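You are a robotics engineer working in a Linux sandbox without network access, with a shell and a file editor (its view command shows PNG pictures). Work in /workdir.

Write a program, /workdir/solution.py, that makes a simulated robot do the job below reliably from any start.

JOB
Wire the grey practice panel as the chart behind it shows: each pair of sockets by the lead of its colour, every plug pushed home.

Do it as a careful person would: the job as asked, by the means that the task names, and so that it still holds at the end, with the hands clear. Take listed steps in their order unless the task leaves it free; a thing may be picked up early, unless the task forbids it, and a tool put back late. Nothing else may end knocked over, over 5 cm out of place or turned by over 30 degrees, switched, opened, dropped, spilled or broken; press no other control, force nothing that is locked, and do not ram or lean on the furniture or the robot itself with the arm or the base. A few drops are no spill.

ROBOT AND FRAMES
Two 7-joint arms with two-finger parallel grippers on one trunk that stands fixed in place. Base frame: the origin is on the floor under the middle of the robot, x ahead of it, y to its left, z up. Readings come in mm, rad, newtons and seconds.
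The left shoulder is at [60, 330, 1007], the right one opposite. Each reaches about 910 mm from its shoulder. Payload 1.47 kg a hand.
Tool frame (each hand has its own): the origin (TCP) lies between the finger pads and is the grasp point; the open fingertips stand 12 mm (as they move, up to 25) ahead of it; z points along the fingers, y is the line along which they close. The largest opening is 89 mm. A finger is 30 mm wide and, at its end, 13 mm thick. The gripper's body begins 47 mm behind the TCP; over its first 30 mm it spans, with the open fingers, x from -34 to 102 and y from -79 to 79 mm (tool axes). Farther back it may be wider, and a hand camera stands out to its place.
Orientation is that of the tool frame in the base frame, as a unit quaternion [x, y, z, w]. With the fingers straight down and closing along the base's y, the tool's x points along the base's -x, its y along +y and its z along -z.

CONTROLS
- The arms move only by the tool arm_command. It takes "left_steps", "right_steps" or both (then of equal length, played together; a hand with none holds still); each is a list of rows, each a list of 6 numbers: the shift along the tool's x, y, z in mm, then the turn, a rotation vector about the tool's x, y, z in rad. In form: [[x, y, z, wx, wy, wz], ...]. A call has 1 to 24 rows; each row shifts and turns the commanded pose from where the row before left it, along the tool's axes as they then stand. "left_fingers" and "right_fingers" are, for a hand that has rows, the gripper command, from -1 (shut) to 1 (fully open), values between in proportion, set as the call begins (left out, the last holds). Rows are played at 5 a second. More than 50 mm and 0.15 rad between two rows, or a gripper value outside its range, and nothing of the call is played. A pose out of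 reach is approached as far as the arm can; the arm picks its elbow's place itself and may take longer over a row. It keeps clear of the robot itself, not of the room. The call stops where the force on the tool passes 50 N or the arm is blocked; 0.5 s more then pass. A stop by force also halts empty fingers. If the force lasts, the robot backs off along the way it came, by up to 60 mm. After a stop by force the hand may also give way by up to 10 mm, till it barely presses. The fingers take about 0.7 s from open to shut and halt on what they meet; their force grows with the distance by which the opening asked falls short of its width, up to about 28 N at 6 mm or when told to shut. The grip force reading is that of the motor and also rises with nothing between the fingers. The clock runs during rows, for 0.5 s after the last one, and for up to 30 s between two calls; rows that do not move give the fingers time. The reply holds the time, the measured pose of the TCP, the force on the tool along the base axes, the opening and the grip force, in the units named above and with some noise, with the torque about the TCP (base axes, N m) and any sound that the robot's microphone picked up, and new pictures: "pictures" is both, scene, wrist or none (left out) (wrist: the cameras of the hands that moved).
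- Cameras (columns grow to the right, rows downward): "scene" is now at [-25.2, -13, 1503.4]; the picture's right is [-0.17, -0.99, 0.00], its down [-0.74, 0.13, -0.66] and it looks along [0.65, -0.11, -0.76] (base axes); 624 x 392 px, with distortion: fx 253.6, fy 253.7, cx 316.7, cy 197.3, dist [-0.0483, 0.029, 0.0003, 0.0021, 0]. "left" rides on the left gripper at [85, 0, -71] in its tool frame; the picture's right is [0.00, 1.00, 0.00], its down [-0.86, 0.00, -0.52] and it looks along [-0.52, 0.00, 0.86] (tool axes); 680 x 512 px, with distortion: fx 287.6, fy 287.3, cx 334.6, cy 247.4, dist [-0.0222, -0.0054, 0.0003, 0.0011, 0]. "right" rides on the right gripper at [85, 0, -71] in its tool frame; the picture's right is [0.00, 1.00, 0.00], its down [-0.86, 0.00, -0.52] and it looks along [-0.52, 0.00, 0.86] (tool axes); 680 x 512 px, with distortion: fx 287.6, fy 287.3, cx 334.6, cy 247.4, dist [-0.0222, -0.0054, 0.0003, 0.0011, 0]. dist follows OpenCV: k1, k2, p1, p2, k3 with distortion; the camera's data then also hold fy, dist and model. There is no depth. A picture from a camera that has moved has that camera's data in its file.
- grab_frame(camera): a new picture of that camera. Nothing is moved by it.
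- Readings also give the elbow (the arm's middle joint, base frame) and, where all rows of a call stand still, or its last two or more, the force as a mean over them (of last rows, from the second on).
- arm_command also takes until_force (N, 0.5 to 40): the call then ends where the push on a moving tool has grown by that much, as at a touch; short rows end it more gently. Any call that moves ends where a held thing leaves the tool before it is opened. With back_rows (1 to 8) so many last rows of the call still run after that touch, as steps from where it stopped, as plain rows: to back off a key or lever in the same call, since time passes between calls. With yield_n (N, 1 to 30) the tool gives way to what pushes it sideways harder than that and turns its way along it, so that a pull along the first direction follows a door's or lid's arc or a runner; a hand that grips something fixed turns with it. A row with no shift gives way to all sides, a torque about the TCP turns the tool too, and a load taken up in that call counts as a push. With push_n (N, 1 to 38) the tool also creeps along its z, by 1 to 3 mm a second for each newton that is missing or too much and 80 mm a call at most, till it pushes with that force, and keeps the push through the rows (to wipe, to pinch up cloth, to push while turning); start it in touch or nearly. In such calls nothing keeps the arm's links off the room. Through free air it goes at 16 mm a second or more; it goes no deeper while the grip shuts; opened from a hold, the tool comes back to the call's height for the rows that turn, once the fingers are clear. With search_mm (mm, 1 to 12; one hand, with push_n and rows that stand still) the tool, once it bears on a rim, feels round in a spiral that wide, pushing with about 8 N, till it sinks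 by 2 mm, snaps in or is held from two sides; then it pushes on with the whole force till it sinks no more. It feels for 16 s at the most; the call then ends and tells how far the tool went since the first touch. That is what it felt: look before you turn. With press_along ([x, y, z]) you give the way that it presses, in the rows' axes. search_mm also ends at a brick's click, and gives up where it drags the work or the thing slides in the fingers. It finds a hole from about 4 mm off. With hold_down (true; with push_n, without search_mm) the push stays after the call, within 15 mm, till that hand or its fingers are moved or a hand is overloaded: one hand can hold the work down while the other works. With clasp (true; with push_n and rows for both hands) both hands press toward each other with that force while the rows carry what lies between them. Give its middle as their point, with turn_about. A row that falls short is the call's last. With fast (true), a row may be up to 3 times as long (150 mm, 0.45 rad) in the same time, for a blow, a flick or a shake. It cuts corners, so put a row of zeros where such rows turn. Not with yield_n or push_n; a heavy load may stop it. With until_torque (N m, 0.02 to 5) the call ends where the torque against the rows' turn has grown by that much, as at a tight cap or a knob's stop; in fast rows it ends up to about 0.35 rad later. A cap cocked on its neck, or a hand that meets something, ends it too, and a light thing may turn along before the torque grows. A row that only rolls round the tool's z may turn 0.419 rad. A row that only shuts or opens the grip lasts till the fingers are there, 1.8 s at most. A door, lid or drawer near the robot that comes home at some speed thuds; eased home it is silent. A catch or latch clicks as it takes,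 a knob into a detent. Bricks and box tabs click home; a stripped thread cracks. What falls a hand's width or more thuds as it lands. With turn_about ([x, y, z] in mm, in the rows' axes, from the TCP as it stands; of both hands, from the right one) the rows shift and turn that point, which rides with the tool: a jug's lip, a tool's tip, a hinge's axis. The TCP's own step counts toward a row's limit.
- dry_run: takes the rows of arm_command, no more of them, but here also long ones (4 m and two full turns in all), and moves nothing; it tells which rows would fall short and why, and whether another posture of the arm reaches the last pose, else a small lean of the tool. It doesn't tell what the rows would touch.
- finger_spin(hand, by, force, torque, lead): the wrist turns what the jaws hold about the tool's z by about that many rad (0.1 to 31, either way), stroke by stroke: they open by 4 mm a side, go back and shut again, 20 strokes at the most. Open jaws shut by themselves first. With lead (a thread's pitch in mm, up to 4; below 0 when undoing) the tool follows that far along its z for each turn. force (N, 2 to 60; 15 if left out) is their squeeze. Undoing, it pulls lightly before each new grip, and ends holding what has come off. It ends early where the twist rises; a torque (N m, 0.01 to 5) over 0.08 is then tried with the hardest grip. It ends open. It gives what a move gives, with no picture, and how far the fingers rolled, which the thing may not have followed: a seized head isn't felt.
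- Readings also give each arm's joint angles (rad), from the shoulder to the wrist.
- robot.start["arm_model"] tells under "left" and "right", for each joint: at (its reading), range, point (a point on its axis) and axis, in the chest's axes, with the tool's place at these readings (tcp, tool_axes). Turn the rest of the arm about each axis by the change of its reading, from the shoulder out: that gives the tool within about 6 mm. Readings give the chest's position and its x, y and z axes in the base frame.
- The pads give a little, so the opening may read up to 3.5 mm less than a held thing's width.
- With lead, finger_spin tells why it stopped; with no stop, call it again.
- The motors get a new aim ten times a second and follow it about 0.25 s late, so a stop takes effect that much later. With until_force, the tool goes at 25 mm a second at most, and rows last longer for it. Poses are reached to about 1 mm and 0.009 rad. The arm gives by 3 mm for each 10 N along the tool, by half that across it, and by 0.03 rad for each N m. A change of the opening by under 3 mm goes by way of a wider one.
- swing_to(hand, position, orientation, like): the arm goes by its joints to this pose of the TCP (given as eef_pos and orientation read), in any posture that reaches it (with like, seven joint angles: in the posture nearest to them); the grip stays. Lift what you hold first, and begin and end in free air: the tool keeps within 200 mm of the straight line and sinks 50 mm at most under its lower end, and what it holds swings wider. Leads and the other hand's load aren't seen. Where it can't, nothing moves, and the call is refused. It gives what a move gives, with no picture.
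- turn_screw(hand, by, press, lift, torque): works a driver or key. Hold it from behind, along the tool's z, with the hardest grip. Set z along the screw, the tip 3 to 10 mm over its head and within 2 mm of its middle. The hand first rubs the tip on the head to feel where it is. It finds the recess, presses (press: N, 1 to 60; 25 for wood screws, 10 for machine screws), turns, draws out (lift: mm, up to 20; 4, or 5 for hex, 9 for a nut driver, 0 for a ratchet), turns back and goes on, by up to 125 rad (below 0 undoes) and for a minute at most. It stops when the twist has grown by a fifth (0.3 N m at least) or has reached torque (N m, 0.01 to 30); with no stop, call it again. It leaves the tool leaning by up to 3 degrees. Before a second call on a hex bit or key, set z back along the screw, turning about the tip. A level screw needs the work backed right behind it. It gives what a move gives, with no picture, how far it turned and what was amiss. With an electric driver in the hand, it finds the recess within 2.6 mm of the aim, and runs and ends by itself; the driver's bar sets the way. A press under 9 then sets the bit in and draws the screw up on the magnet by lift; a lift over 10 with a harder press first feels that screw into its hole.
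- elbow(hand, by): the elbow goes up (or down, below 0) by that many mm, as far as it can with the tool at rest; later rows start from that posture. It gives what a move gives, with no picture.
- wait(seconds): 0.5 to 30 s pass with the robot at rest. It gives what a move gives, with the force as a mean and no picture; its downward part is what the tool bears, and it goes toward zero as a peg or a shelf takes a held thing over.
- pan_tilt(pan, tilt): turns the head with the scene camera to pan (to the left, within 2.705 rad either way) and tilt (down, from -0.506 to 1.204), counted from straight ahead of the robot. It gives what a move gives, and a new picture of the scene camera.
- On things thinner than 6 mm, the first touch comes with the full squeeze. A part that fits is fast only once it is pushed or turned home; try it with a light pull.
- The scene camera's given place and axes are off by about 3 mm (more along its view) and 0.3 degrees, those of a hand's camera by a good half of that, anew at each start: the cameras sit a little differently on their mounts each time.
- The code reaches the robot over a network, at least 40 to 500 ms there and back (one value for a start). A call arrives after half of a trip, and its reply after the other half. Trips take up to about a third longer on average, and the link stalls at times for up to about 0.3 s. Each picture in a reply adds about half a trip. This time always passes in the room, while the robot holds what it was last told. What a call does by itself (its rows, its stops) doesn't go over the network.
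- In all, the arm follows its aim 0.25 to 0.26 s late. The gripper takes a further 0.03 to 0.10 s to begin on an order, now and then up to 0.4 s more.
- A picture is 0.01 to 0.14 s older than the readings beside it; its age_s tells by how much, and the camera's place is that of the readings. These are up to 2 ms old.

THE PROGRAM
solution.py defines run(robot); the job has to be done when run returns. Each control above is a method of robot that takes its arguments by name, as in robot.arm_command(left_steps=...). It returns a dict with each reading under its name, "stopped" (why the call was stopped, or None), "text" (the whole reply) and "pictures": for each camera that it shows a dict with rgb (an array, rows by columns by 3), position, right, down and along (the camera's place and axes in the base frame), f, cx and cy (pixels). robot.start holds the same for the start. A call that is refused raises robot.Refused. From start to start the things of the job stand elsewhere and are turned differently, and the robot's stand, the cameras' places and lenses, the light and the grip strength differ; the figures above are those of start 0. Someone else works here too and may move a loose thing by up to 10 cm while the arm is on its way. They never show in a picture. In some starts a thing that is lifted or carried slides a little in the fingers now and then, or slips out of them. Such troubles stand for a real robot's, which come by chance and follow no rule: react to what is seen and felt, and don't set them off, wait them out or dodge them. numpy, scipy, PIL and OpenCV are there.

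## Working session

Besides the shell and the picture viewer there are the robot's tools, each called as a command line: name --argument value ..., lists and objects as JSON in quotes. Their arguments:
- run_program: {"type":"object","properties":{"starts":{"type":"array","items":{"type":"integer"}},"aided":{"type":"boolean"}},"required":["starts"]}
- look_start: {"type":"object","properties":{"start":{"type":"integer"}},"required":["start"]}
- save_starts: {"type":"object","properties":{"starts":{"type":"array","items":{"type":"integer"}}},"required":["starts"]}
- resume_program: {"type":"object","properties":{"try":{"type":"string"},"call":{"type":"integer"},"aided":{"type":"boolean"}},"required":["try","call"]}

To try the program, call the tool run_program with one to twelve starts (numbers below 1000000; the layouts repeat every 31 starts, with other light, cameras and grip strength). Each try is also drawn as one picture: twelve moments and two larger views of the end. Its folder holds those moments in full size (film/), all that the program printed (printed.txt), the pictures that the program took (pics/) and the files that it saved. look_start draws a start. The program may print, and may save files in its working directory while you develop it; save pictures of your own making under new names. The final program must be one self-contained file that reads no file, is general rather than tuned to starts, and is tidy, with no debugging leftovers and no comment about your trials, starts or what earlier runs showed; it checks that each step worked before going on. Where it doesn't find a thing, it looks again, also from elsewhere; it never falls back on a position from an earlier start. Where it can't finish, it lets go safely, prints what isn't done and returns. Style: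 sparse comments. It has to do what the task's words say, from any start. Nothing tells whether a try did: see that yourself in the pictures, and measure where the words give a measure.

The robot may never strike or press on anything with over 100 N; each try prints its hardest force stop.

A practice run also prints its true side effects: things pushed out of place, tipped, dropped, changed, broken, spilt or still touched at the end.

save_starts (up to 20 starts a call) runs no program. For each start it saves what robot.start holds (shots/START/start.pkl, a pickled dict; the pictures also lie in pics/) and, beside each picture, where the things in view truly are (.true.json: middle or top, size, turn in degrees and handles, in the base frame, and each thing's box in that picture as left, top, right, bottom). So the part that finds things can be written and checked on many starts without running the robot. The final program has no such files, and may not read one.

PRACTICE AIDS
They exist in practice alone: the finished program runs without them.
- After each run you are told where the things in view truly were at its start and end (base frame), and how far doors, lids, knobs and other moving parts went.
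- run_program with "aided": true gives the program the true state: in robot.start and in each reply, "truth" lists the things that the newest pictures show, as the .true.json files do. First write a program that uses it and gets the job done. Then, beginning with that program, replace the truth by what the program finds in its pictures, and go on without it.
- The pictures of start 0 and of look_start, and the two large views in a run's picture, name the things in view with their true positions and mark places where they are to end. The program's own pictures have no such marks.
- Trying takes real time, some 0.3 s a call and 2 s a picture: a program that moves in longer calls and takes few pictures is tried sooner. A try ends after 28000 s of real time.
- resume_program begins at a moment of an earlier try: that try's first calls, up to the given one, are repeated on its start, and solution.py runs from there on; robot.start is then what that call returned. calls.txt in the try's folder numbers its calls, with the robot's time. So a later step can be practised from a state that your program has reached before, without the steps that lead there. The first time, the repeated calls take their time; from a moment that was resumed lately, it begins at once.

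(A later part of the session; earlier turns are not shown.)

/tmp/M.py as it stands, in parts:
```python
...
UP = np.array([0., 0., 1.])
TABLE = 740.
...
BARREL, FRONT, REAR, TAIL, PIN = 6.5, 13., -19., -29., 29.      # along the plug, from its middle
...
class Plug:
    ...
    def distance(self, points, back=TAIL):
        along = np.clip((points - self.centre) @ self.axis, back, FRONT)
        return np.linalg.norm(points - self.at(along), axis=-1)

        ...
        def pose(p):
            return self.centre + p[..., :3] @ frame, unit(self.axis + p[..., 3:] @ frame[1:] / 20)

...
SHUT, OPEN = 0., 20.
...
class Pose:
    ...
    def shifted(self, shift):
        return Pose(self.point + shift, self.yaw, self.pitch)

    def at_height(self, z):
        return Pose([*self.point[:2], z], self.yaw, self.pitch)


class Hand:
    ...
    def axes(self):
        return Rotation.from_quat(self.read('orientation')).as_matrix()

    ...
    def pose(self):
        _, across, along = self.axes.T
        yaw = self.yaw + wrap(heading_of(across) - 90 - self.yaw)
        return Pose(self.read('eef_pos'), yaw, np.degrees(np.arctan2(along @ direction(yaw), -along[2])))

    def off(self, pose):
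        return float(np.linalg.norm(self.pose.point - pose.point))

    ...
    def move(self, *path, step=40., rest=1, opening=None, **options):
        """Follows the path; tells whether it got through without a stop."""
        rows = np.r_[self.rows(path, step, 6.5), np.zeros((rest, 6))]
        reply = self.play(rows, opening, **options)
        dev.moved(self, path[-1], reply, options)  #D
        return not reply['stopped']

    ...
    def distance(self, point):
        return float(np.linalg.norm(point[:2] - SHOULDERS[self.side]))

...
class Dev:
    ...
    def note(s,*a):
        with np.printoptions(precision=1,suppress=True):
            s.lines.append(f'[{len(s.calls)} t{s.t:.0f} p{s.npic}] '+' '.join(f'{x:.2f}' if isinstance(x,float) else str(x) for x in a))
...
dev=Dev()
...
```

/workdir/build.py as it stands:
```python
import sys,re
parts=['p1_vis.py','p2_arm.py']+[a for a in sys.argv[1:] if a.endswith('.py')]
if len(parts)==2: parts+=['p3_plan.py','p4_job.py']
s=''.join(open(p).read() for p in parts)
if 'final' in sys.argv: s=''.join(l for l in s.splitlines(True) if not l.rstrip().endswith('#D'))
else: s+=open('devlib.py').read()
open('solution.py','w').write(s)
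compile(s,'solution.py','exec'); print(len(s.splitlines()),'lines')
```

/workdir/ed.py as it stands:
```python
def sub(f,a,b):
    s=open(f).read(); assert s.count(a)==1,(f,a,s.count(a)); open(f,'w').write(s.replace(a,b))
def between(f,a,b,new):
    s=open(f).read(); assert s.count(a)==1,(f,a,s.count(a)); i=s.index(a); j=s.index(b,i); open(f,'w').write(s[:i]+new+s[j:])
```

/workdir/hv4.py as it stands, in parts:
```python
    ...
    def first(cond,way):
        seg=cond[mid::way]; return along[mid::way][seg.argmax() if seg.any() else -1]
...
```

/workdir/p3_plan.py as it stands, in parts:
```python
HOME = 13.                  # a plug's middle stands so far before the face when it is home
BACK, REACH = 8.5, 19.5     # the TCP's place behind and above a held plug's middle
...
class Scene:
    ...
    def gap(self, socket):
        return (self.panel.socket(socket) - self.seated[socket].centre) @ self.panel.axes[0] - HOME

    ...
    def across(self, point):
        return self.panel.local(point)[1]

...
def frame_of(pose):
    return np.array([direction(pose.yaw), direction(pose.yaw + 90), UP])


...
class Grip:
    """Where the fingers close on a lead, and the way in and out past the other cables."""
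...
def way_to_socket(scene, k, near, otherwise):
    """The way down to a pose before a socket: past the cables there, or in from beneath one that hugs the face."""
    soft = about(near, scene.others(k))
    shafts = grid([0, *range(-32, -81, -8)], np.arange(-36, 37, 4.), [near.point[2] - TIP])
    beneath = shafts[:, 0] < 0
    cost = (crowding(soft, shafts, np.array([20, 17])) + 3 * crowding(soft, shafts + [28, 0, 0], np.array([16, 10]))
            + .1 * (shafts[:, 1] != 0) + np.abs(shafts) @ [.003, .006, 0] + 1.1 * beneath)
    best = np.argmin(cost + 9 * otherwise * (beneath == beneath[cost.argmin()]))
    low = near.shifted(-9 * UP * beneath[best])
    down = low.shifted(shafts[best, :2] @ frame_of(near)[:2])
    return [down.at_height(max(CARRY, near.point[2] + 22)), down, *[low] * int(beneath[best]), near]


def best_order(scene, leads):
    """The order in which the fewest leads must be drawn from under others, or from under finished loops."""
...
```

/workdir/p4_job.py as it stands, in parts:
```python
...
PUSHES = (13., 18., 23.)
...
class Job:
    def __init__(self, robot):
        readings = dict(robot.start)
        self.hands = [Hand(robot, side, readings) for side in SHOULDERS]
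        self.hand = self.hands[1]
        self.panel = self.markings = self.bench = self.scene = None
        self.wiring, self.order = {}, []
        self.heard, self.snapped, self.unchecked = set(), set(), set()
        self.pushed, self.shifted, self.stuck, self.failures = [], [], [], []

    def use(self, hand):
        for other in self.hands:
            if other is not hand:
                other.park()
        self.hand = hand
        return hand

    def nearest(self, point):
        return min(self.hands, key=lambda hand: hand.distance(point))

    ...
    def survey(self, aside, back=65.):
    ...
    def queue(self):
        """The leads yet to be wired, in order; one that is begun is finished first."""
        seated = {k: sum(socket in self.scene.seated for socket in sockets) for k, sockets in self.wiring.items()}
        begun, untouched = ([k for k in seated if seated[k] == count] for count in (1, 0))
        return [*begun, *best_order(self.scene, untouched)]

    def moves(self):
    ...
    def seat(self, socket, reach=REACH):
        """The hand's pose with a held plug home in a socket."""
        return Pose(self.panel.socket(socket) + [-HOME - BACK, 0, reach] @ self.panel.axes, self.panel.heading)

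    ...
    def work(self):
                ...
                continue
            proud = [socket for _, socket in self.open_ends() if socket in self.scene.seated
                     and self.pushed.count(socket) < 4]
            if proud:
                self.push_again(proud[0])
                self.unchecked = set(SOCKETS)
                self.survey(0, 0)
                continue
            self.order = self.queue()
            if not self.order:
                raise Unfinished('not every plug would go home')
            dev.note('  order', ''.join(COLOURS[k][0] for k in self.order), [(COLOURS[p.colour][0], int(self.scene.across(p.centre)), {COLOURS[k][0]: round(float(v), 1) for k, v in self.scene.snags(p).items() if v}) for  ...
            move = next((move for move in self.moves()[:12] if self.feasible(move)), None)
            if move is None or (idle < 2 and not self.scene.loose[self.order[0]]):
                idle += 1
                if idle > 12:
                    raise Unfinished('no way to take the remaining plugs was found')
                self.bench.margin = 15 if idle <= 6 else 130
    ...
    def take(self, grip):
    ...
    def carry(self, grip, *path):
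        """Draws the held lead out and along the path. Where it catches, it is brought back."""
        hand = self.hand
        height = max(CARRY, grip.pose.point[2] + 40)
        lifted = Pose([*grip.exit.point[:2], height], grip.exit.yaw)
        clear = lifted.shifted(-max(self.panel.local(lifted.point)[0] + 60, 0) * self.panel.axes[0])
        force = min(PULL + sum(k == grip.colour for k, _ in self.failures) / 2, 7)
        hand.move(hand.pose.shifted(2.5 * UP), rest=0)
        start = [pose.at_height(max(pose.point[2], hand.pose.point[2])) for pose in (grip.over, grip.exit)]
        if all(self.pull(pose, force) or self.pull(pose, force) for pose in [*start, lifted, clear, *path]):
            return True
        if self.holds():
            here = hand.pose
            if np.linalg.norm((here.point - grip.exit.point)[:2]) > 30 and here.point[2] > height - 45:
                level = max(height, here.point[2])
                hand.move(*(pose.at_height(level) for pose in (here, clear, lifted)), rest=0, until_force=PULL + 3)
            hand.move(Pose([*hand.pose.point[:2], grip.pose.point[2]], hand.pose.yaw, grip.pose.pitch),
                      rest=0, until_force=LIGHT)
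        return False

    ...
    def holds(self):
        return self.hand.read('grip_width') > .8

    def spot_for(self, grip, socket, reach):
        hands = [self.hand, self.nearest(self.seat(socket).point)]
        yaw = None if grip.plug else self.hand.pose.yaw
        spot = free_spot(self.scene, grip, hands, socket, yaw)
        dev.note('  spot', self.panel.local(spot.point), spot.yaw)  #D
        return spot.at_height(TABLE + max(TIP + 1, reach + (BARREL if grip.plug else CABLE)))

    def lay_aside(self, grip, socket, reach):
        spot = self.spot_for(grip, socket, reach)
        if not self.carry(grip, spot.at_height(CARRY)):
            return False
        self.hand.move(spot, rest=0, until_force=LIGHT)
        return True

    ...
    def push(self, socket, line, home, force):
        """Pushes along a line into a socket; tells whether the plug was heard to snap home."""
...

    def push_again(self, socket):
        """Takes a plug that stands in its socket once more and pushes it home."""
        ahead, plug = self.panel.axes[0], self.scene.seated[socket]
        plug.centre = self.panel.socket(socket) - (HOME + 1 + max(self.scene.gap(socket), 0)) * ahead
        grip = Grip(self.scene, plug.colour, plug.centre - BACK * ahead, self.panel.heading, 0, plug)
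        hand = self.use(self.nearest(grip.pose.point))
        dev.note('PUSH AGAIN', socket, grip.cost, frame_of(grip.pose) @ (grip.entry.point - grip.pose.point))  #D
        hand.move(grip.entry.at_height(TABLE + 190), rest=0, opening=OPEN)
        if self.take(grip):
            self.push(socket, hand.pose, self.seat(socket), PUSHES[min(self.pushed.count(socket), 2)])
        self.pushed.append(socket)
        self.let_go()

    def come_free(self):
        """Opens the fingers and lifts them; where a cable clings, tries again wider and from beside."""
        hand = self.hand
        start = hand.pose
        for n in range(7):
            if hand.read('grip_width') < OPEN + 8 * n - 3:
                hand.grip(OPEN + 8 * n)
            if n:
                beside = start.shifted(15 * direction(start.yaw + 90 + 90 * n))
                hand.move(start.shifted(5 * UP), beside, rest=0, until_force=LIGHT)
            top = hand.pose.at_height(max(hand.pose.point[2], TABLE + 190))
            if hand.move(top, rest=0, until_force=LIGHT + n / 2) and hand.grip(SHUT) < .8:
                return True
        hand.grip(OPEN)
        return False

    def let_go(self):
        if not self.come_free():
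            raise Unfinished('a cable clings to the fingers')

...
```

```bash
cd /workdir && python3 - <<'E'
from ed import sub,between
sub('p3_plan.py','''    low = near.shifted(-9 * UP * beneath[best])
''','''    across = soft[(np.abs(soft[:, 0] - 20) < 25) & (np.abs(soft[:, 1]) < 8) & (soft[:, 2] > TABLE + 20), 2]
    dip = np.clip(near.point[2] - REACH + BARREL + 5 - across.min(initial=np.inf), 9, 17)
    low = near.shifted(-dip * UP * beneath[best])
''')
sub('p4_job.py','''        self.heard, self.snapped, self.unchecked = set(), set(), set()
        self.pushed, self.shifted, self.stuck, self.failures = [], [], [], []
''','''        self.heard, self.snapped, self.unchecked, self.put_off = set(), set(), set(), set()
        self.pushed, self.shifted, self.stuck, self.missed, self.failures = [], [], [], [], []
''')
sub('p4_job.py','''        """The leads yet to be wired, in order; one that is begun is finished first."""
''','''        """The leads yet to be wired, in order; one that is begun is finished first, unless it was in the way."""
''')
sub('p4_job.py','''        return [*begun, *best_order(self.scene, untouched)]
''','''        order = [*begun, *best_order(self.scene, untouched)]
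        return [k for k in order if k not in self.put_off] or order
''')
sub('p4_job.py','''            self.order = self.queue()
''','''            if hindrance := self.in_the_way():
                self.unplug(hindrance)
                self.survey(0)
                continue
            self.order = self.queue()
''')
sub('p4_job.py','''        if self.holds():
            spot = self.spot_for(grip, socket, reach)
            way_out''','''        self.missed.append(socket)
        if self.holds():
            spot = self.spot_for(grip, socket, reach)
            way_out''')
between('p4_job.py','    def push_again(self, socket):','    def come_free','''    def take_seated(self, socket):
        """Takes hold of a plug that stands in its socket; gives the grip, or None."""
        ahead, plug = self.panel.axes[0], self.scene.seated[socket]
        plug.centre = self.panel.socket(socket) - (HOME + 1 + max(self.scene.gap(socket), 0)) * ahead
        grip = Grip(self.scene, plug.colour, plug.centre - BACK * ahead, self.panel.heading, 0, plug)
        hand = self.use(self.nearest(grip.pose.point))
        dev.note('TAKE SEATED', socket, grip.cost, frame_of(grip.pose) @ (grip.entry.point - grip.pose.point))  #D
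        hand.move(grip.entry.at_height(TABLE + 190), rest=0, opening=OPEN)
        return grip if self.take(grip) else None

    def push_again(self, socket):
        dev.note('PUSH AGAIN', socket)  #D
        if self.take_seated(socket):
            self.push(socket, self.hand.pose, self.seat(socket), PUSHES[min(self.pushed.count(socket), 2)])
        self.pushed.append(socket)
        self.let_go()

    def in_the_way(self):
        """The upper socket of a finished lead that hangs before a socket which has been missed three times."""
        scene, ahead = self.scene, self.panel.axes[0]
        for socket in set(self.missed) - set(scene.seated):
            path = Plug(None, self.panel.socket(socket) - HOME * ahead, ahead)
            gaps = [(path.distance(scene.leads[k]).min(initial=99), ends[1]) for k, ends in self.wiring.items()
                    if set(ends) <= set(scene.seated)]
            dev.note('  gaps', socket, self.missed.count(socket), [(int(g), s) for g, s in gaps])  #D
            if self.missed.count(socket) > 2 and min(gaps, default=[99])[0] < 25:
                self.missed.remove(socket)
                return min(gaps)[1]
        return None

    def unplug(self, socket):
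        """Draws a plug and lays it down; its lead is then finished last."""
        dev.note('UNPLUG', socket)  #D
        if grip := self.take_seated(socket):
            hand = self.hand
            reach = hand.pose.point[2] - grip.target[2]
            grip.over = grip.exit = hand.pose.shifted(-25 * self.panel.axes[0])
            hand.move(grip.exit, step=3, rest=0, until_force=PUSHES[1])
            if hand.off(grip.exit) < 6 and self.holds():
                self.heard.discard(socket)
                self.snapped.discard(socket)
                self.put_off.add(self.scene.seated.pop(socket).colour)
                self.missed.clear()
                self.lay_aside(grip, socket, reach)
        self.let_go()

''')
E
cat > x_un.py <<'E'


_fh=Job.find_hole
def _find(self,socket,reach):
    # test: pretend that the socket is missed while the other long lead is finished
    other={(0,3):(1,4),(0,1):(1,0)}.get(socket)
    if other in self.snapped and not self.put_off:
        self.missed+=[socket]*2; dev.note('FORCED MISS'); return False
    return _fh(self,socket,reach)
Job.find_hole=_find
_way=Job.in_the_way
def _itw(self):
    for s,o in {(0,3):(1,4),(0,1):(1,0)}.items():
        if self.missed.count(s)>2 and o in self.snapped and s not in self.snapped and not self.put_off:
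            r=_way(self); dev.note('  natural',r); return o
    return _way(self)
Job.in_the_way=_itw
E
python3 build.py && cat sm.py | head -40; cat nt.sh
```

```text
1669 lines
import sys,glob,re,os,pickle,numpy as np
for d in sorted(glob.glob(f'runs/{sys.argv[1]}_*'),key=lambda d:int(d.split('start')[1])):
    if not os.path.exists(d+'/notes.txt'): print(d,'no notes'); continue
    L=open(d+'/notes.txt').read().split('\n'); o=[]
    for l in L:
        m=re.match(r'\[(\d+) t(\d+) p(\d+)\] (.*)',l)
        if not m: continue
        b=m[4]
        if b.startswith('MOVE'):
            w=b.split(); o.append(f" {w[1][0]}{'LU'[int(w[2][1])]}{'' if w[5]=='direct' else '~'+w[6][0]}"+(f'@{m[3]}' if w[5]!='direct' else '')); p=m[3]; n=0
        elif b.startswith('UNWIND'): o.append('(U)')
        elif b.startswith('REFUSED'): o.append('(REF)')
        elif b.startswith('FAILED'): o.append(f'!({p})')
        elif b.startswith('PUSH AGAIN'): o.append(f' PA{b[12]}{b[15]}@{m[3]}')
        elif b.startswith('  push'):
            if float(b.split()[1])>8: o.append('^')
        elif b.startswith('Traceback'): o.append(' CRASH')
        elif b.startswith('  likeness') and float(b.split()[1])<.8: o.append(f' LK{b.split()[1]}@{m[3]}')
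        t=m[2]
    print(d[9:],f't{t}',''.join(o),'|',open(d+'/printed.txt').read().strip()[-60:].replace('All ten plugs are home.','OK'))
#!/bin/bash
# nt.sh run p0 p1 [all]
awk -v a=$2 -v b=$3 '{split($3,q,/[p\]]/); if (q[2]+0>=a && q[2]+0<=b) print}' runs/$1/notes.txt | grep -v -e ' dry .* every row' -e likeness | sed -e "s/{'until_force': \([0-9.]*\)}/uf\1/" -e 's/stopped in row \([0-9]*\) ([a-z]* hand): the force on the tool changed.*/STOP r\1/' -e 's/  */ /g' -e 's/ t[0-9]* p/ p/' | (if [ -z "$4" ]; then awk '!/ mv / || /STOP|stopped|heard/'; else cat; fi) | cut -c1-230
```

run_program --starts '[101,39,70]' --aided true

```text
start 101: the program ran to its end; ended at 1008 s after 388 calls; force stops 0; side effects: none; picture: runs/027_start101/film.png
truly, at the start (base frame, mm): blue lead middle [450.0, 111.0, 743.0]; blue plug middle [531.0, 168.0, 746.0], turned -65.0 degrees; blue plug middle [547.0, 137.0, 746.0], turned -65.0 degrees; red lead middle [455.0, 59.0, 743.0]; red plug middle [550.0, 90.0, 746.0], turned -83.0 degrees; red plug middle [555.0, 55.0, 746.0], turned -83.0 degrees; yellow lead middle [477.0, 10.0, 743.0]; yellow plug middle [577.0, 12.0, 746.0], turned -99.0 degrees; yellow plug middle [571.0, -23.0, 746.0], turned -99.0 degrees; orange lead middle [457.0, -120.0, 743.0]; orange plug middle [547.0, -78.0, 746.0], turned -75.0 degrees; orange plug middle [556.0, -111.0, 746.0], turned -75.0 degrees; green lead middle [479.0, -241.0, 743.0]; green plug middle [576.0, -215.0, 746.0], turned -85.0 degrees; green plug middle [578.0, -250.0, 746.0], turned -85.0 degrees; track bed middle [478.0, -455.0, 779.0], turned -90.0 degrees
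truly, at the end (base frame, mm): blue lead middle [577.0, -107.0, 796.0]; blue plug middle [686.0, -78.0, 836.0], turned -91.0 degrees; blue plug middle [621.0, -143.0, 770.0], turned -91.0 degrees; red lead middle [581.0, 43.0, 776.0]; red plug middle [623.0, 121.0, 770.0], turned -90.0 degrees; red plug middle [687.0, -12.0, 836.0], turned -91.0 degrees; yellow lead middle [588.0, -57.0, 787.0]; yellow plug middle [622.0, 55.0, 770.0], turned -90.0 degrees; yellow plug middle [686.0, -144.0, 836.0], turned -92.0 degrees; orange lead middle [590.0, 34.0, 790.0]; orange plug middle [621.0, -77.0, 770.0], turned -91.0 degrees; orange plug middle [688.0, 120.0, 836.0], turned 89.0 degrees; green lead middle [585.0, -2.0, 826.0]; green plug middle [688.0, 54.0, 836.0], turned 90.0 degrees; green plug middle [622.0, -11.0, 770.0], turned -90.0 degrees; brass spacer middle [428.0, 370.0, 749.0], turned -90.0 degrees
All ten plugs are home.

start 39: the program ran to its end; ended at 924 s after 367 calls; force stops 0; side effects: none; picture: runs/027_start39/film.png
truly, at the start (base frame, mm): blue lead middle [450.0, 111.0, 743.0]; blue plug middle [531.0, 168.0, 746.0], turned -65.0 degrees; blue plug middle [547.0, 137.0, 746.0], turned -65.0 degrees; red lead middle [455.0, 59.0, 743.0]; red plug middle [550.0, 90.0, 746.0], turned -83.0 degrees; red plug middle [555.0, 55.0, 746.0], turned -83.0 degrees; yellow lead middle [477.0, 10.0, 743.0]; yellow plug middle [577.0, 12.0, 746.0], turned -99.0 degrees; yellow plug middle [571.0, -23.0, 746.0], turned -99.0 degrees; orange lead middle [457.0, -120.0, 743.0]; orange plug middle [547.0, -78.0, 746.0], turned -75.0 degrees; orange plug middle [556.0, -111.0, 746.0], turned -75.0 degrees; green lead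 middle [479.0, -241.0, 743.0]; green plug middle [576.0, -215.0, 746.0], turned -85.0 degrees; green plug middle [578.0, -250.0, 746.0], turned -85.0 degrees; brass spacer middle [428.0, 315.0, 749.0], turned -90.0 degrees
truly, at the end (base frame, mm): blue lead middle [579.0, -109.0, 794.0]; blue plug middle [686.0, -78.0, 836.0], turned -91.0 degrees; blue plug middle [621.0, -143.0, 770.0], turned -91.0 degrees; red lead middle [586.0, 34.0, 789.0]; red plug middle [687.0, -12.0, 836.0], turned 89.0 degrees; red plug middle [623.0, 121.0, 770.0], turned -90.0 degrees; yellow lead middle [597.0, -57.0, 783.0]; yellow plug middle [686.0, -144.0, 836.0], turned -91.0 degrees; yellow plug middle [622.0, 55.0, 770.0], turned -90.0 degrees; orange lead middle [585.0, 35.0, 787.0]; orange plug middle [688.0, 120.0, 836.0], turned -90.0 degrees; orange plug middle [621.0, -77.0, 770.0], turned -91.0 degrees; green lead middle [586.0, -2.0, 826.0]; green plug middle [688.0, 54.0, 836.0], turned 90.0 degrees; green plug middle [622.0, -11.0, 770.0], turned -91.0 degrees; brass spacer middle [428.0, 370.0, 749.0], turned -90.0 degrees
All ten plugs are home.

start 70: the program ran to its end; ended at 1023 s after 366 calls; force stops 0; side effects: none; picture: runs/027_start70/film.png
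truly, at the start (base frame, mm): blue lead middle [450.0, 111.0, 743.0]; blue plug middle [532.0, 168.0, 746.0], turned -65.0 degrees; blue plug middle [547.0, 137.0, 746.0], turned -65.0 degrees; red lead middle [455.0, 58.0, 743.0]; red plug middle [550.0, 90.0, 746.0], turned -83.0 degrees; red plug middle [555.0, 55.0, 746.0], turned -83.0 degrees; yellow lead middle [477.0, 9.0, 743.0]; yellow plug middle [577.0, 11.0, 746.0], turned -99.0 degrees; yellow plug middle [571.0, -23.0, 746.0], turned -99.0 degrees; orange lead middle [457.0, -120.0, 743.0]; orange plug middle [547.0, -78.0, 746.0], turned -75.0 degrees; orange plug middle [556.0, -112.0, 746.0], turned -75.0 degrees; green lead middle [479.0, -241.0, 743.0]; green plug middle [575.0, -215.0, 746.0], turned -85.0 degrees; green plug middle [578.0, -250.0, 746.0], turned -85.0 degrees; brass spacer middle [428.0, 315.0, 749.0], turned -90.0 degrees
truly, at the end (base frame, mm): blue lead middle [580.0, -111.0, 794.0]; blue plug middle [686.0, -78.0, 836.0], turned -91.0 degrees; blue plug middle [621.0, -143.0, 770.0], turned -91.0 degrees; red lead middle [582.0, 42.0, 775.0]; red plug middle [623.0, 120.0, 770.0], turned -90.0 degrees; red plug middle [687.0, -12.0, 836.0], turned -91.0 degrees; yellow lead middle [593.0, -58.0, 782.0]; yellow plug middle [623.0, 54.0, 770.0], turned -90.0 degrees; yellow plug middle [686.0, -144.0, 836.0], turned -92.0 degrees; orange lead middle [592.0, 34.0, 787.0]; orange plug middle [621.0, -77.0, 770.0], turned -91.0 degrees; orange plug middle [688.0, 120.0, 836.0], turned 89.0 degrees; green lead middle [574.0, 40.0, 783.0]; green plug middle [622.0, -11.0, 770.0], turned -91.0 degrees; green plug middle [687.0, 54.0, 836.0], turned -91.0 degrees; brass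 spacer middle [428.0, 370.0, 749.0], turned -90.0 degrees
All ten plugs are home.
```

```bash
cd /workdir; python3 sm.py 027; python3 t25.py 027 | head -12; grep -h -e '  side' runs/027_start101/notes.txt; python3 build.py p3_plan.py p4_job.py x_un.py
```

```text
start39 t924  yL yU~c@18 yU(U) rL rU oL oU bL bU gL gU | OK
start70 t1022  yL yU~p@18 yU rL rU oL oU bL bU gL gU | OK
start101 t1008  yL yU~p@18 yU rL rU oL oU bL bU gL gU | OK
-33.1 37.8 n33 027_start101 57 green 0 2 red [-0.44]
-37.0 38.6 n28 027_start70 57 green 0 2 red [0.25]
-47.4 44.5 n8 027_start70 37 orange 0 3 yellow [-0.05]
-47.6 44.3 n2 027_start101 37 orange 0 3 yellow [0.24]
[38 t78 p14]   side [0. 0. 0.] reach 20.10
[96 t252 p23]   side [0. 0. 0.] reach 20.30
[127 t326 p28]   side [0. 0. 0.] reach 18.70
[163 t432 p33]   side [0. 0. 0.] reach 19.50
[193 t497 p38]   side [-0. 24.  0.] reach 18.90
[231 t608 p43]   side [0. 0. 0.] reach 18.80
[262 t680 p48]   side [ -0. -12.   0.] reach 18.70
[296 t782 p53]   side [0. 0. 0.] reach 18.90
[325 t844 p58]   side [ -0. -16.   0.] reach 18.60
[363 t947 p63]   side [0. 0. 0.] reach 19.70
1686 lines
```

run_program --starts '[39,40,43,47,53,58,60,61]' --aided true

```text
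start 39: the program ran to its end; ended at 1139 s after 446 calls; force stops 0; side effects: none; picture: runs/028_start39/film.png
truly, at the start (base frame, mm): blue lead middle [450.0, 111.0, 743.0]; blue plug middle [531.0, 168.0, 746.0], turned -65.0 degrees; blue plug middle [547.0, 137.0, 746.0], turned -65.0 degrees; red lead middle [455.0, 59.0, 743.0]; red plug middle [550.0, 90.0, 746.0], turned -83.0 degrees; red plug middle [555.0, 55.0, 746.0], turned -83.0 degrees; yellow lead middle [477.0, 10.0, 743.0]; yellow plug middle [577.0, 12.0, 746.0], turned -99.0 degrees; yellow plug middle [571.0, -23.0, 746.0], turned -99.0 degrees; orange lead middle [457.0, -120.0, 743.0]; orange plug middle [547.0, -78.0, 746.0], turned -75.0 degrees; orange plug middle [556.0, -111.0, 746.0], turned -75.0 degrees; green lead middle [479.0, -241.0, 743.0]; green plug middle [576.0, -215.0, 746.0], turned -85.0 degrees; green plug middle [578.0, -250.0, 746.0], turned -85.0 degrees; brass spacer middle [428.0, 315.0, 749.0], turned -90.0 degrees
truly, at the end (base frame, mm): blue lead middle [584.0, -112.0, 791.0]; blue plug middle [686.0, -78.0, 836.0], turned -91.0 degrees; blue plug middle [621.0, -143.0, 770.0], turned -91.0 degrees; red lead middle [588.0, 35.0, 783.0]; red plug middle [687.0, -12.0, 836.0], turned 90.0 degrees; red plug middle [623.0, 121.0, 770.0], turned -90.0 degrees; yellow lead middle [595.0, -59.0, 786.0]; yellow plug middle [685.0, -144.0, 836.0], turned -91.0 degrees; yellow plug middle [622.0, 55.0, 770.0], turned -90.0 degrees; orange lead middle [593.0, 33.0, 786.0]; orange plug middle [621.0, -77.0, 770.0], turned -91.0 degrees; orange plug middle [688.0, 120.0, 836.0], turned 89.0 degrees; green lead middle [574.0, 39.0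, 783.0]; green plug middle [622.0, -11.0, 770.0], turned -90.0 degrees; green plug middle [688.0, 54.0, 836.0], turned -91.0 degrees; brass spacer middle [428.0, 370.0, 749.0], turned -90.0 degrees
All ten plugs are home.

start 40: the program ran to its end; ended at 1183 s after 429 calls; force stops 0; side effects: none; picture: runs/028_start40/film.png
truly, at the start (base frame, mm): blue lead middle [429.0, 177.0, 743.0]; blue plug middle [526.0, 156.0, 746.0], turned -112.0 degrees; blue plug middle [513.0, 124.0, 746.0], turned -112.0 degrees; red lead middle [413.0, -2.0, 743.0]; red plug middle [510.0, 27.0, 746.0], turned -83.0 degrees; red plug middle [514.0, -8.0, 746.0], turned -83.0 degrees; yellow lead middle [384.0, -91.0, 743.0]; yellow plug middle [479.0, -58.0, 746.0], turned -81.0 degrees; yellow plug middle [484.0, -93.0, 746.0], turned -81.0 degrees; orange lead middle [373.0, -205.0, 743.0]; orange plug middle [451.0, -142.0, 746.0], turned -62.0 degrees; orange plug middle [468.0, -173.0, 747.0], turned -62.0 degrees; green lead middle [421.0, -234.0, 744.0]; green plug middle [517.0, -260.0, 746.0], turned -117.0 degrees; green plug middle [502.0, -291.0, 746.0], turned -116.0 degrees; brass spacer middle [378.0, 265.0, 749.0], turned -90.0 degrees
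truly, at the end (base frame, mm): blue lead middle [533.0, -201.0, 789.0]; blue plug middle [629.0, -164.0, 836.0], turned -89.0 degrees; blue plug middle [566.0, -231.0, 770.0], turned -89.0 degrees; red lead middle [521.0, -49.0, 776.0]; red plug middle [560.0, 33.0, 770.0], turned -89.0 degrees; red plug middle [628.0, -98.0, 836.0], turned -89.0 degrees; yellow lead middle [545.0, -151.0, 784.0]; yellow plug middle [631.0, -230.0, 836.0], turned -88.0 degrees; yellow plug middle [561.0, -33.0, 770.0], turned -88.0 degrees; orange lead middle [525.0, -55.0, 787.0]; orange plug middle [625.0, 34.0, 836.0], turned -88.0 degrees; orange plug middle [564.0, -165.0, 770.0], turned -89.0 degrees; green lead middle [510.0, -42.0, 809.0]; green plug middle [563.0, -99.0, 770.0], turned -89.0 degrees; green plug middle [626.0, -32.0, 836.0], turned 91.0 degrees; brass spacer middle [378.0, 320.0, 749.0], turned -90.0 degrees
All ten plugs are home.

start 43: the program ran to its end; ended at 541 s after 221 calls; force stops 0; side effects: none; picture: runs/028_start43/film.png
truly, at the start (base frame, mm): blue lead middle [440.0, 26.0, 743.0]; blue plug middle [536.0, 53.0, 746.0], turned -84.0 degrees; blue plug middle [539.0, 18.0, 746.0], turned -84.0 degrees; red lead middle [420.0, -75.0, 743.0]; red plug middle [508.0, -27.0, 746.0], turned -71.0 degrees; red plug middle [519.0, -60.0, 746.0], turned -71.0 degrees; yellow lead middle [475.0, -132.0, 743.0]; yellow plug middle [575.0, -120.0, 746.0], turned -93.0 degrees; yellow plug middle [573.0, -155.0, 746.0], turned -93.0 degrees; orange lead middle [545.0, -282.0, 743.0]; orange plug middle [632.0, -292.0, 746.0], turned -87.0 degrees; orange plug middle [634.0, -327.0, 746.0], turned -87.0 degrees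; green lead middle [455.0, -335.0, 743.0]; green plug middle [550.0, -302.0, 746.0], turned -81.0 degrees; green plug middle [555.0, -337.0, 746.0], turned -81.0 degrees; brass spacer middle [428.0, 215.0, 749.0], turned -90.0 degrees
truly, at the end (base frame, mm): blue lead middle [567.0, -158.0, 795.0]; blue plug middle [684.0, -147.0, 836.0], turned -90.0 degrees; blue plug middle [620.0, -214.0, 770.0], turned -90.0 degrees; red lead middle [570.0, -36.0, 783.0]; red plug middle [617.0, 50.0, 770.0], turned -89.0 degrees; red plug middle [684.0, -81.0, 836.0], turned -89.0 degrees; yellow lead middle [460.0, -118.0, 743.0]; yellow plug middle [565.0, -119.0, 747.0], turned -97.0 degrees; yellow plug middle [547.0, -148.0, 746.0], turned -93.0 degrees; orange lead middle [545.0, -282.0, 743.0]; orange plug middle [632.0, -292.0, 746.0], turned -87.0 degrees; orange plug middle [634.0, -327.0, 746.0], turned -87.0 degrees; green lead middle [455.0, -335.0, 743.0]; green plug middle [550.0, -302.0, 746.0], turned -81.0 degrees; green plug middle [555.0, -337.0, 746.0], turned -81.0 degrees; camera foot middle [468.0, 385.0, 773.0], turned -90.0 degrees
Stopped: a cable clings to the fingers. Not done: orange in lower socket 4, orange in upper socket 1, yellow in lower socket 2, yellow in upper socket 5, green in lower socket 3, green in upper socket 2.

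start 47: the program ran to its end; ended at 1128 s after 455 calls; force stops 0; side effects: none; picture: runs/028_start47/film.png
truly, at the start (base frame, mm): blue lead middle [384.0, 240.0, 743.0]; blue plug middle [477.0, 277.0, 746.0], turned -78.0 degrees; blue plug middle [484.0, 242.0, 746.0], turned -78.0 degrees; red lead middle [389.0, 162.0, 743.0]; red plug middle [488.0, 178.0, 746.0], turned -91.0 degrees; red plug middle [487.0, 143.0, 746.0], turned -91.0 degrees; yellow lead middle [392.0, 59.0, 743.0]; yellow plug middle [487.0, 91.0, 746.0], turned -82.0 degrees; yellow plug middle [492.0, 56.0, 746.0], turned -82.0 degrees; orange lead middle [367.0, -2.0, 743.0]; orange plug middle [466.0, 11.0, 746.0], turned -92.0 degrees; orange plug middle [465.0, -24.0, 746.0], turned -92.0 degrees; green lead middle [433.0, -178.0, 743.0]; green plug middle [505.0, -109.0, 746.0], turned -56.0 degrees; green plug middle [525.0, -138.0, 746.0], turned -56.0 degrees; brass spacer middle [378.0, 415.0, 749.0], turned -90.0 degrees
truly, at the end (base frame, mm): blue lead middle [576.0, -28.0, 827.0]; blue plug middle [547.0, -34.0, 770.0], turned -94.0 degrees; blue plug middle [617.0, 27.0, 836.0], turned 86.0 degrees; red lead middle [521.0, 146.0, 782.0]; red plug middle [621.0, 93.0, 836.0], turned 86.0 degrees; red plug middle [566.0, 229.0, 770.0], turned -94.0 degrees; yellow lead middle [516.0, 58.0, 795.0]; yellow plug middle [612.0, -38.0, 836.0], turned 86.0 degrees; yellow plug middle [561.0, 164.0, 770.0], turned -94.0 degrees; orange lead middle [524.0, 146.0, 786.0]; orange plug middle [631.0, 225.0, 836.0], turned -94.0 degrees; orange plug middle [552.0, 32.0, 770.0], turned -94.0 degrees; green lead middle [511.0, 161.0, 807.0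]; green plug middle [557.0, 98.0, 770.0], turned -94.0 degrees; green plug middle [626.0, 159.0, 836.0], turned 86.0 degrees; brass spacer middle [378.0, 415.0, 749.0], turned -90.0 degrees
All ten plugs are home.

start 53: the program ran to its end; ended at 1044 s after 420 calls; force stops 0; side effects: none; picture: runs/028_start53/film.png
truly, at the start (base frame, mm): blue lead middle [443.0, 138.0, 743.0]; blue plug middle [542.0, 138.0, 746.0], turned -100.0 degrees; blue plug middle [536.0, 103.0, 746.0], turned -100.0 degrees; red lead middle [436.0, 11.0, 743.0]; red plug middle [535.0, 26.0, 746.0], turned -92.0 degrees; red plug middle [534.0, -9.0, 746.0], turned -92.0 degrees; yellow lead middle [439.0, -59.0, 743.0]; yellow plug middle [539.0, -51.0, 746.0], turned -96.0 degrees; yellow plug middle [535.0, -86.0, 746.0], turned -96.0 degrees; orange lead middle [464.0, -159.0, 743.0]; orange plug middle [558.0, -123.0, 746.0], turned -80.0 degrees; orange plug middle [564.0, -158.0, 746.0], turned -80.0 degrees; green lead middle [436.0, -245.0, 743.0]; green plug middle [531.0, -215.0, 746.0], turned -83.0 degrees; green plug middle [536.0, -249.0, 746.0], turned -83.0 degrees; brass spacer middle [428.0, 265.0, 749.0], turned -90.0 degrees
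truly, at the end (base frame, mm): blue lead middle [562.0, -127.0, 779.0]; blue plug middle [675.0, -127.0, 836.0], turned -94.0 degrees; blue plug middle [605.0, -188.0, 770.0], turned -94.0 degrees; red lead middle [578.0, -4.0, 775.0]; red plug middle [624.0, 75.0, 770.0], turned -94.0 degrees; red plug middle [679.0, -61.0, 836.0], turned -94.0 degrees; yellow lead middle [574.0, -93.0, 795.0]; yellow plug middle [670.0, -193.0, 836.0], turned 86.0 degrees; yellow plug middle [619.0, 9.0, 770.0], turned -94.0 degrees; orange lead middle [583.0, -10.0, 783.0]; orange plug middle [689.0, 70.0, 836.0], turned -94.0 degrees; orange plug middle [610.0, -122.0, 770.0], turned -94.0 degrees; green lead middle [564.0, -9.0, 813.0]; green plug middle [615.0, -56.0, 770.0], turned -94.0 degrees; green plug middle [684.0, 5.0, 836.0], turned -94.0 degrees; brass spacer middle [428.0, 320.0, 749.0], turned -90.0 degrees
All ten plugs are home.

start 58: the program ran to its end; ended at 1301 s after 479 calls; force stops 0; side effects: none; picture: runs/028_start58/film.png
truly, at the start (base frame, mm): blue lead middle [437.0, 79.0, 743.0]; blue plug middle [524.0, 126.0, 746.0], turned -71.0 degrees; blue plug middle [535.0, 93.0, 746.0], turned -71.0 degrees; red lead middle [401.0, -76.0, 743.0]; red plug middle [486.0, -22.0, 746.0], turned -67.0 degrees; red plug middle [499.0, -55.0, 746.0], turned -67.0 degrees; yellow lead middle [397.0, -136.0, 743.0]; yellow plug middle [491.0, -101.0, 746.0], turned -79.0 degrees; yellow plug middle [497.0, -135.0, 746.0], turned -79.0 degrees; orange lead middle [356.0, -191.0, 743.0]; orange plug middle [455.0, -182.0, 746.0], turned -95.0 degrees; orange plug middle [452.0, -217.0, 746.0], turned -95.0 degrees;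 green lead middle [479.0, -361.0, 743.0]; green plug middle [578.0, -342.0, 746.0], turned -89.0 degrees; green plug middle [578.0, -377.0, 746.0], turned -89.0 degrees; brass spacer middle [378.0, 215.0, 749.0], turned -90.0 degrees
truly, at the end (base frame, mm): blue lead middle [505.0, -196.0, 779.0]; blue plug middle [618.0, -197.0, 836.0], turned -95.0 degrees; blue plug middle [548.0, -257.0, 770.0], turned -95.0 degrees; red lead middle [520.0, -67.0, 778.0]; red plug middle [570.0, 6.0, 770.0], turned -95.0 degrees; red plug middle [624.0, -131.0, 836.0], turned -95.0 degrees; yellow lead middle [517.0, -164.0, 796.0]; yellow plug middle [612.0, -263.0, 836.0], turned 85.0 degrees; yellow plug middle [565.0, -60.0, 770.0], turned -95.0 degrees; orange lead middle [529.0, -81.0, 794.0]; orange plug middle [553.0, -191.0, 770.0], turned -95.0 degrees; orange plug middle [635.0, 1.0, 836.0], turned 85.0 degrees; green lead middle [513.0, -63.0, 809.0]; green plug middle [559.0, -125.0, 770.0], turned -95.0 degrees; green plug middle [629.0, -65.0, 836.0], turned 85.0 degrees; camera foot middle [418.0, 385.0, 773.0], turned -90.0 degrees
All ten plugs are home.

start 60: the program ran to its end; ended at 1464 s after 622 calls; force stops 0; side effects: none; picture: runs/028_start60/film.png
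truly, at the start (base frame, mm): blue lead middle [444.0, 114.0, 743.0]; blue plug middle [541.0, 138.0, 746.0], turned -87.0 degrees; blue plug middle [543.0, 103.0, 746.0], turned -87.0 degrees; red lead middle [410.0, 12.0, 743.0]; red plug middle [512.0, 39.0, 746.0], turned -77.0 degrees; red plug middle [503.0, 15.0, 746.0], turned -74.0 degrees; yellow lead middle [426.0, -77.0, 747.0]; yellow plug middle [521.0, -47.0, 746.0], turned 111.0 degrees; yellow plug middle [521.0, -84.0, 747.0], turned 83.0 degrees; orange lead middle [456.0, -145.0, 743.0]; orange plug middle [554.0, -125.0, 746.0], turned -89.0 degrees; orange plug middle [555.0, -160.0, 746.0], turned -89.0 degrees; green lead middle [496.0, -281.0, 743.0]; green plug middle [594.0, -266.0, 746.0], turned -92.0 degrees; green plug middle [593.0, -301.0, 746.0], turned -92.0 degrees; track bed middle [478.0, -505.0, 779.0], turned -90.0 degrees
truly, at the end (base frame, mm): blue lead middle [610.0, -133.0, 816.0]; blue plug middle [608.0, -148.0, 770.0], turned -89.0 degrees; blue plug middle [672.0, -81.0, 836.0], turned -89.0 degrees; red lead middle [572.0, 19.0, 778.0]; red plug middle [604.0, 116.0, 770.0], turned -89.0 degrees; red plug middle [671.0, -15.0, 836.0], turned -89.0 degrees; yellow lead middle [581.0, -53.0, 797.0]; yellow plug middle [673.0, -147.0, 836.0], turned -92.0 degrees; yellow plug middle [605.0, 50.0, 770.0], turned 91.0 degrees; orange lead middle [571.0, 22.0, 799.0]; orange plug middle [607.0, -82.0, 770.0], turned -89.0 degrees; orange plug middle [669.0, 117.0, 836.0], turned 91.0 degrees; green lead middle [557.0, 35.0, 817.0]; green plug middle [606.0, -16.0, 770.0], turned -89.0 degrees; green plug middle [670.0, 51.0, 836.0], turned -89.0 degrees; camera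 foot middle [468.0, 435.0, 773.0], turned -90.0 degrees
All ten plugs are home.

start 61: the program ran to its end; ended at 1171 s after 473 calls; force stops 0; side effects: none; picture: runs/028_start61/film.png
truly, at the start (base frame, mm): blue lead middle [458.0, 204.0, 743.0]; blue plug middle [556.0, 186.0, 746.0], turned -111.0 degrees; blue plug middle [544.0, 153.0, 746.0], turned -111.0 degrees; red lead middle [436.0, 70.0, 743.0]; red plug middle [535.0, 80.0, 746.0], turned -94.0 degrees; red plug middle [533.0, 45.0, 746.0], turned -94.0 degrees; yellow lead middle [444.0, -48.0, 743.0]; yellow plug middle [535.0, -7.0, 746.0], turned -76.0 degrees; yellow plug middle [544.0, -41.0, 746.0], turned -76.0 degrees; orange lead middle [444.0, -107.0, 743.0]; orange plug middle [540.0, -80.0, 746.0], turned -84.0 degrees; orange plug middle [544.0, -115.0, 746.0], turned -84.0 degrees; green lead middle [429.0, -164.0, 743.0]; green plug middle [528.0, -178.0, 746.0], turned -109.0 degrees; green plug middle [517.0, -211.0, 746.0], turned -109.0 degrees; brass spacer middle [428.0, 315.0, 749.0], turned -90.0 degrees
truly, at the end (base frame, mm): blue lead middle [574.0, -116.0, 792.0]; blue plug middle [675.0, -75.0, 836.0], turned -86.0 degrees; blue plug middle [614.0, -145.0, 770.0], turned -86.0 degrees; red lead middle [560.0, 36.0, 778.0]; red plug middle [597.0, 118.0, 770.0], turned -86.0 degrees; red plug middle [670.0, -9.0, 836.0], turned -86.0 degrees; yellow lead middle [573.0, -59.0, 791.0]; yellow plug middle [601.0, 53.0, 770.0], turned -86.0 degrees; yellow plug middle [679.0, -141.0, 836.0], turned -86.0 degrees; orange lead middle [565.0, 30.0, 788.0]; orange plug middle [661.0, 123.0, 836.0], turned -86.0 degrees; orange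 plug middle [610.0, -79.0, 770.0], turned -87.0 degrees; green lead middle [550.0, 40.0, 810.0]; green plug middle [605.0, -13.0, 770.0], turned -86.0 degrees; green plug middle [666.0, 57.0, 836.0], turned 94.0 degrees; brass spacer middle [428.0, 370.0, 749.0], turned -90.0 degrees
All ten plugs are home.
```

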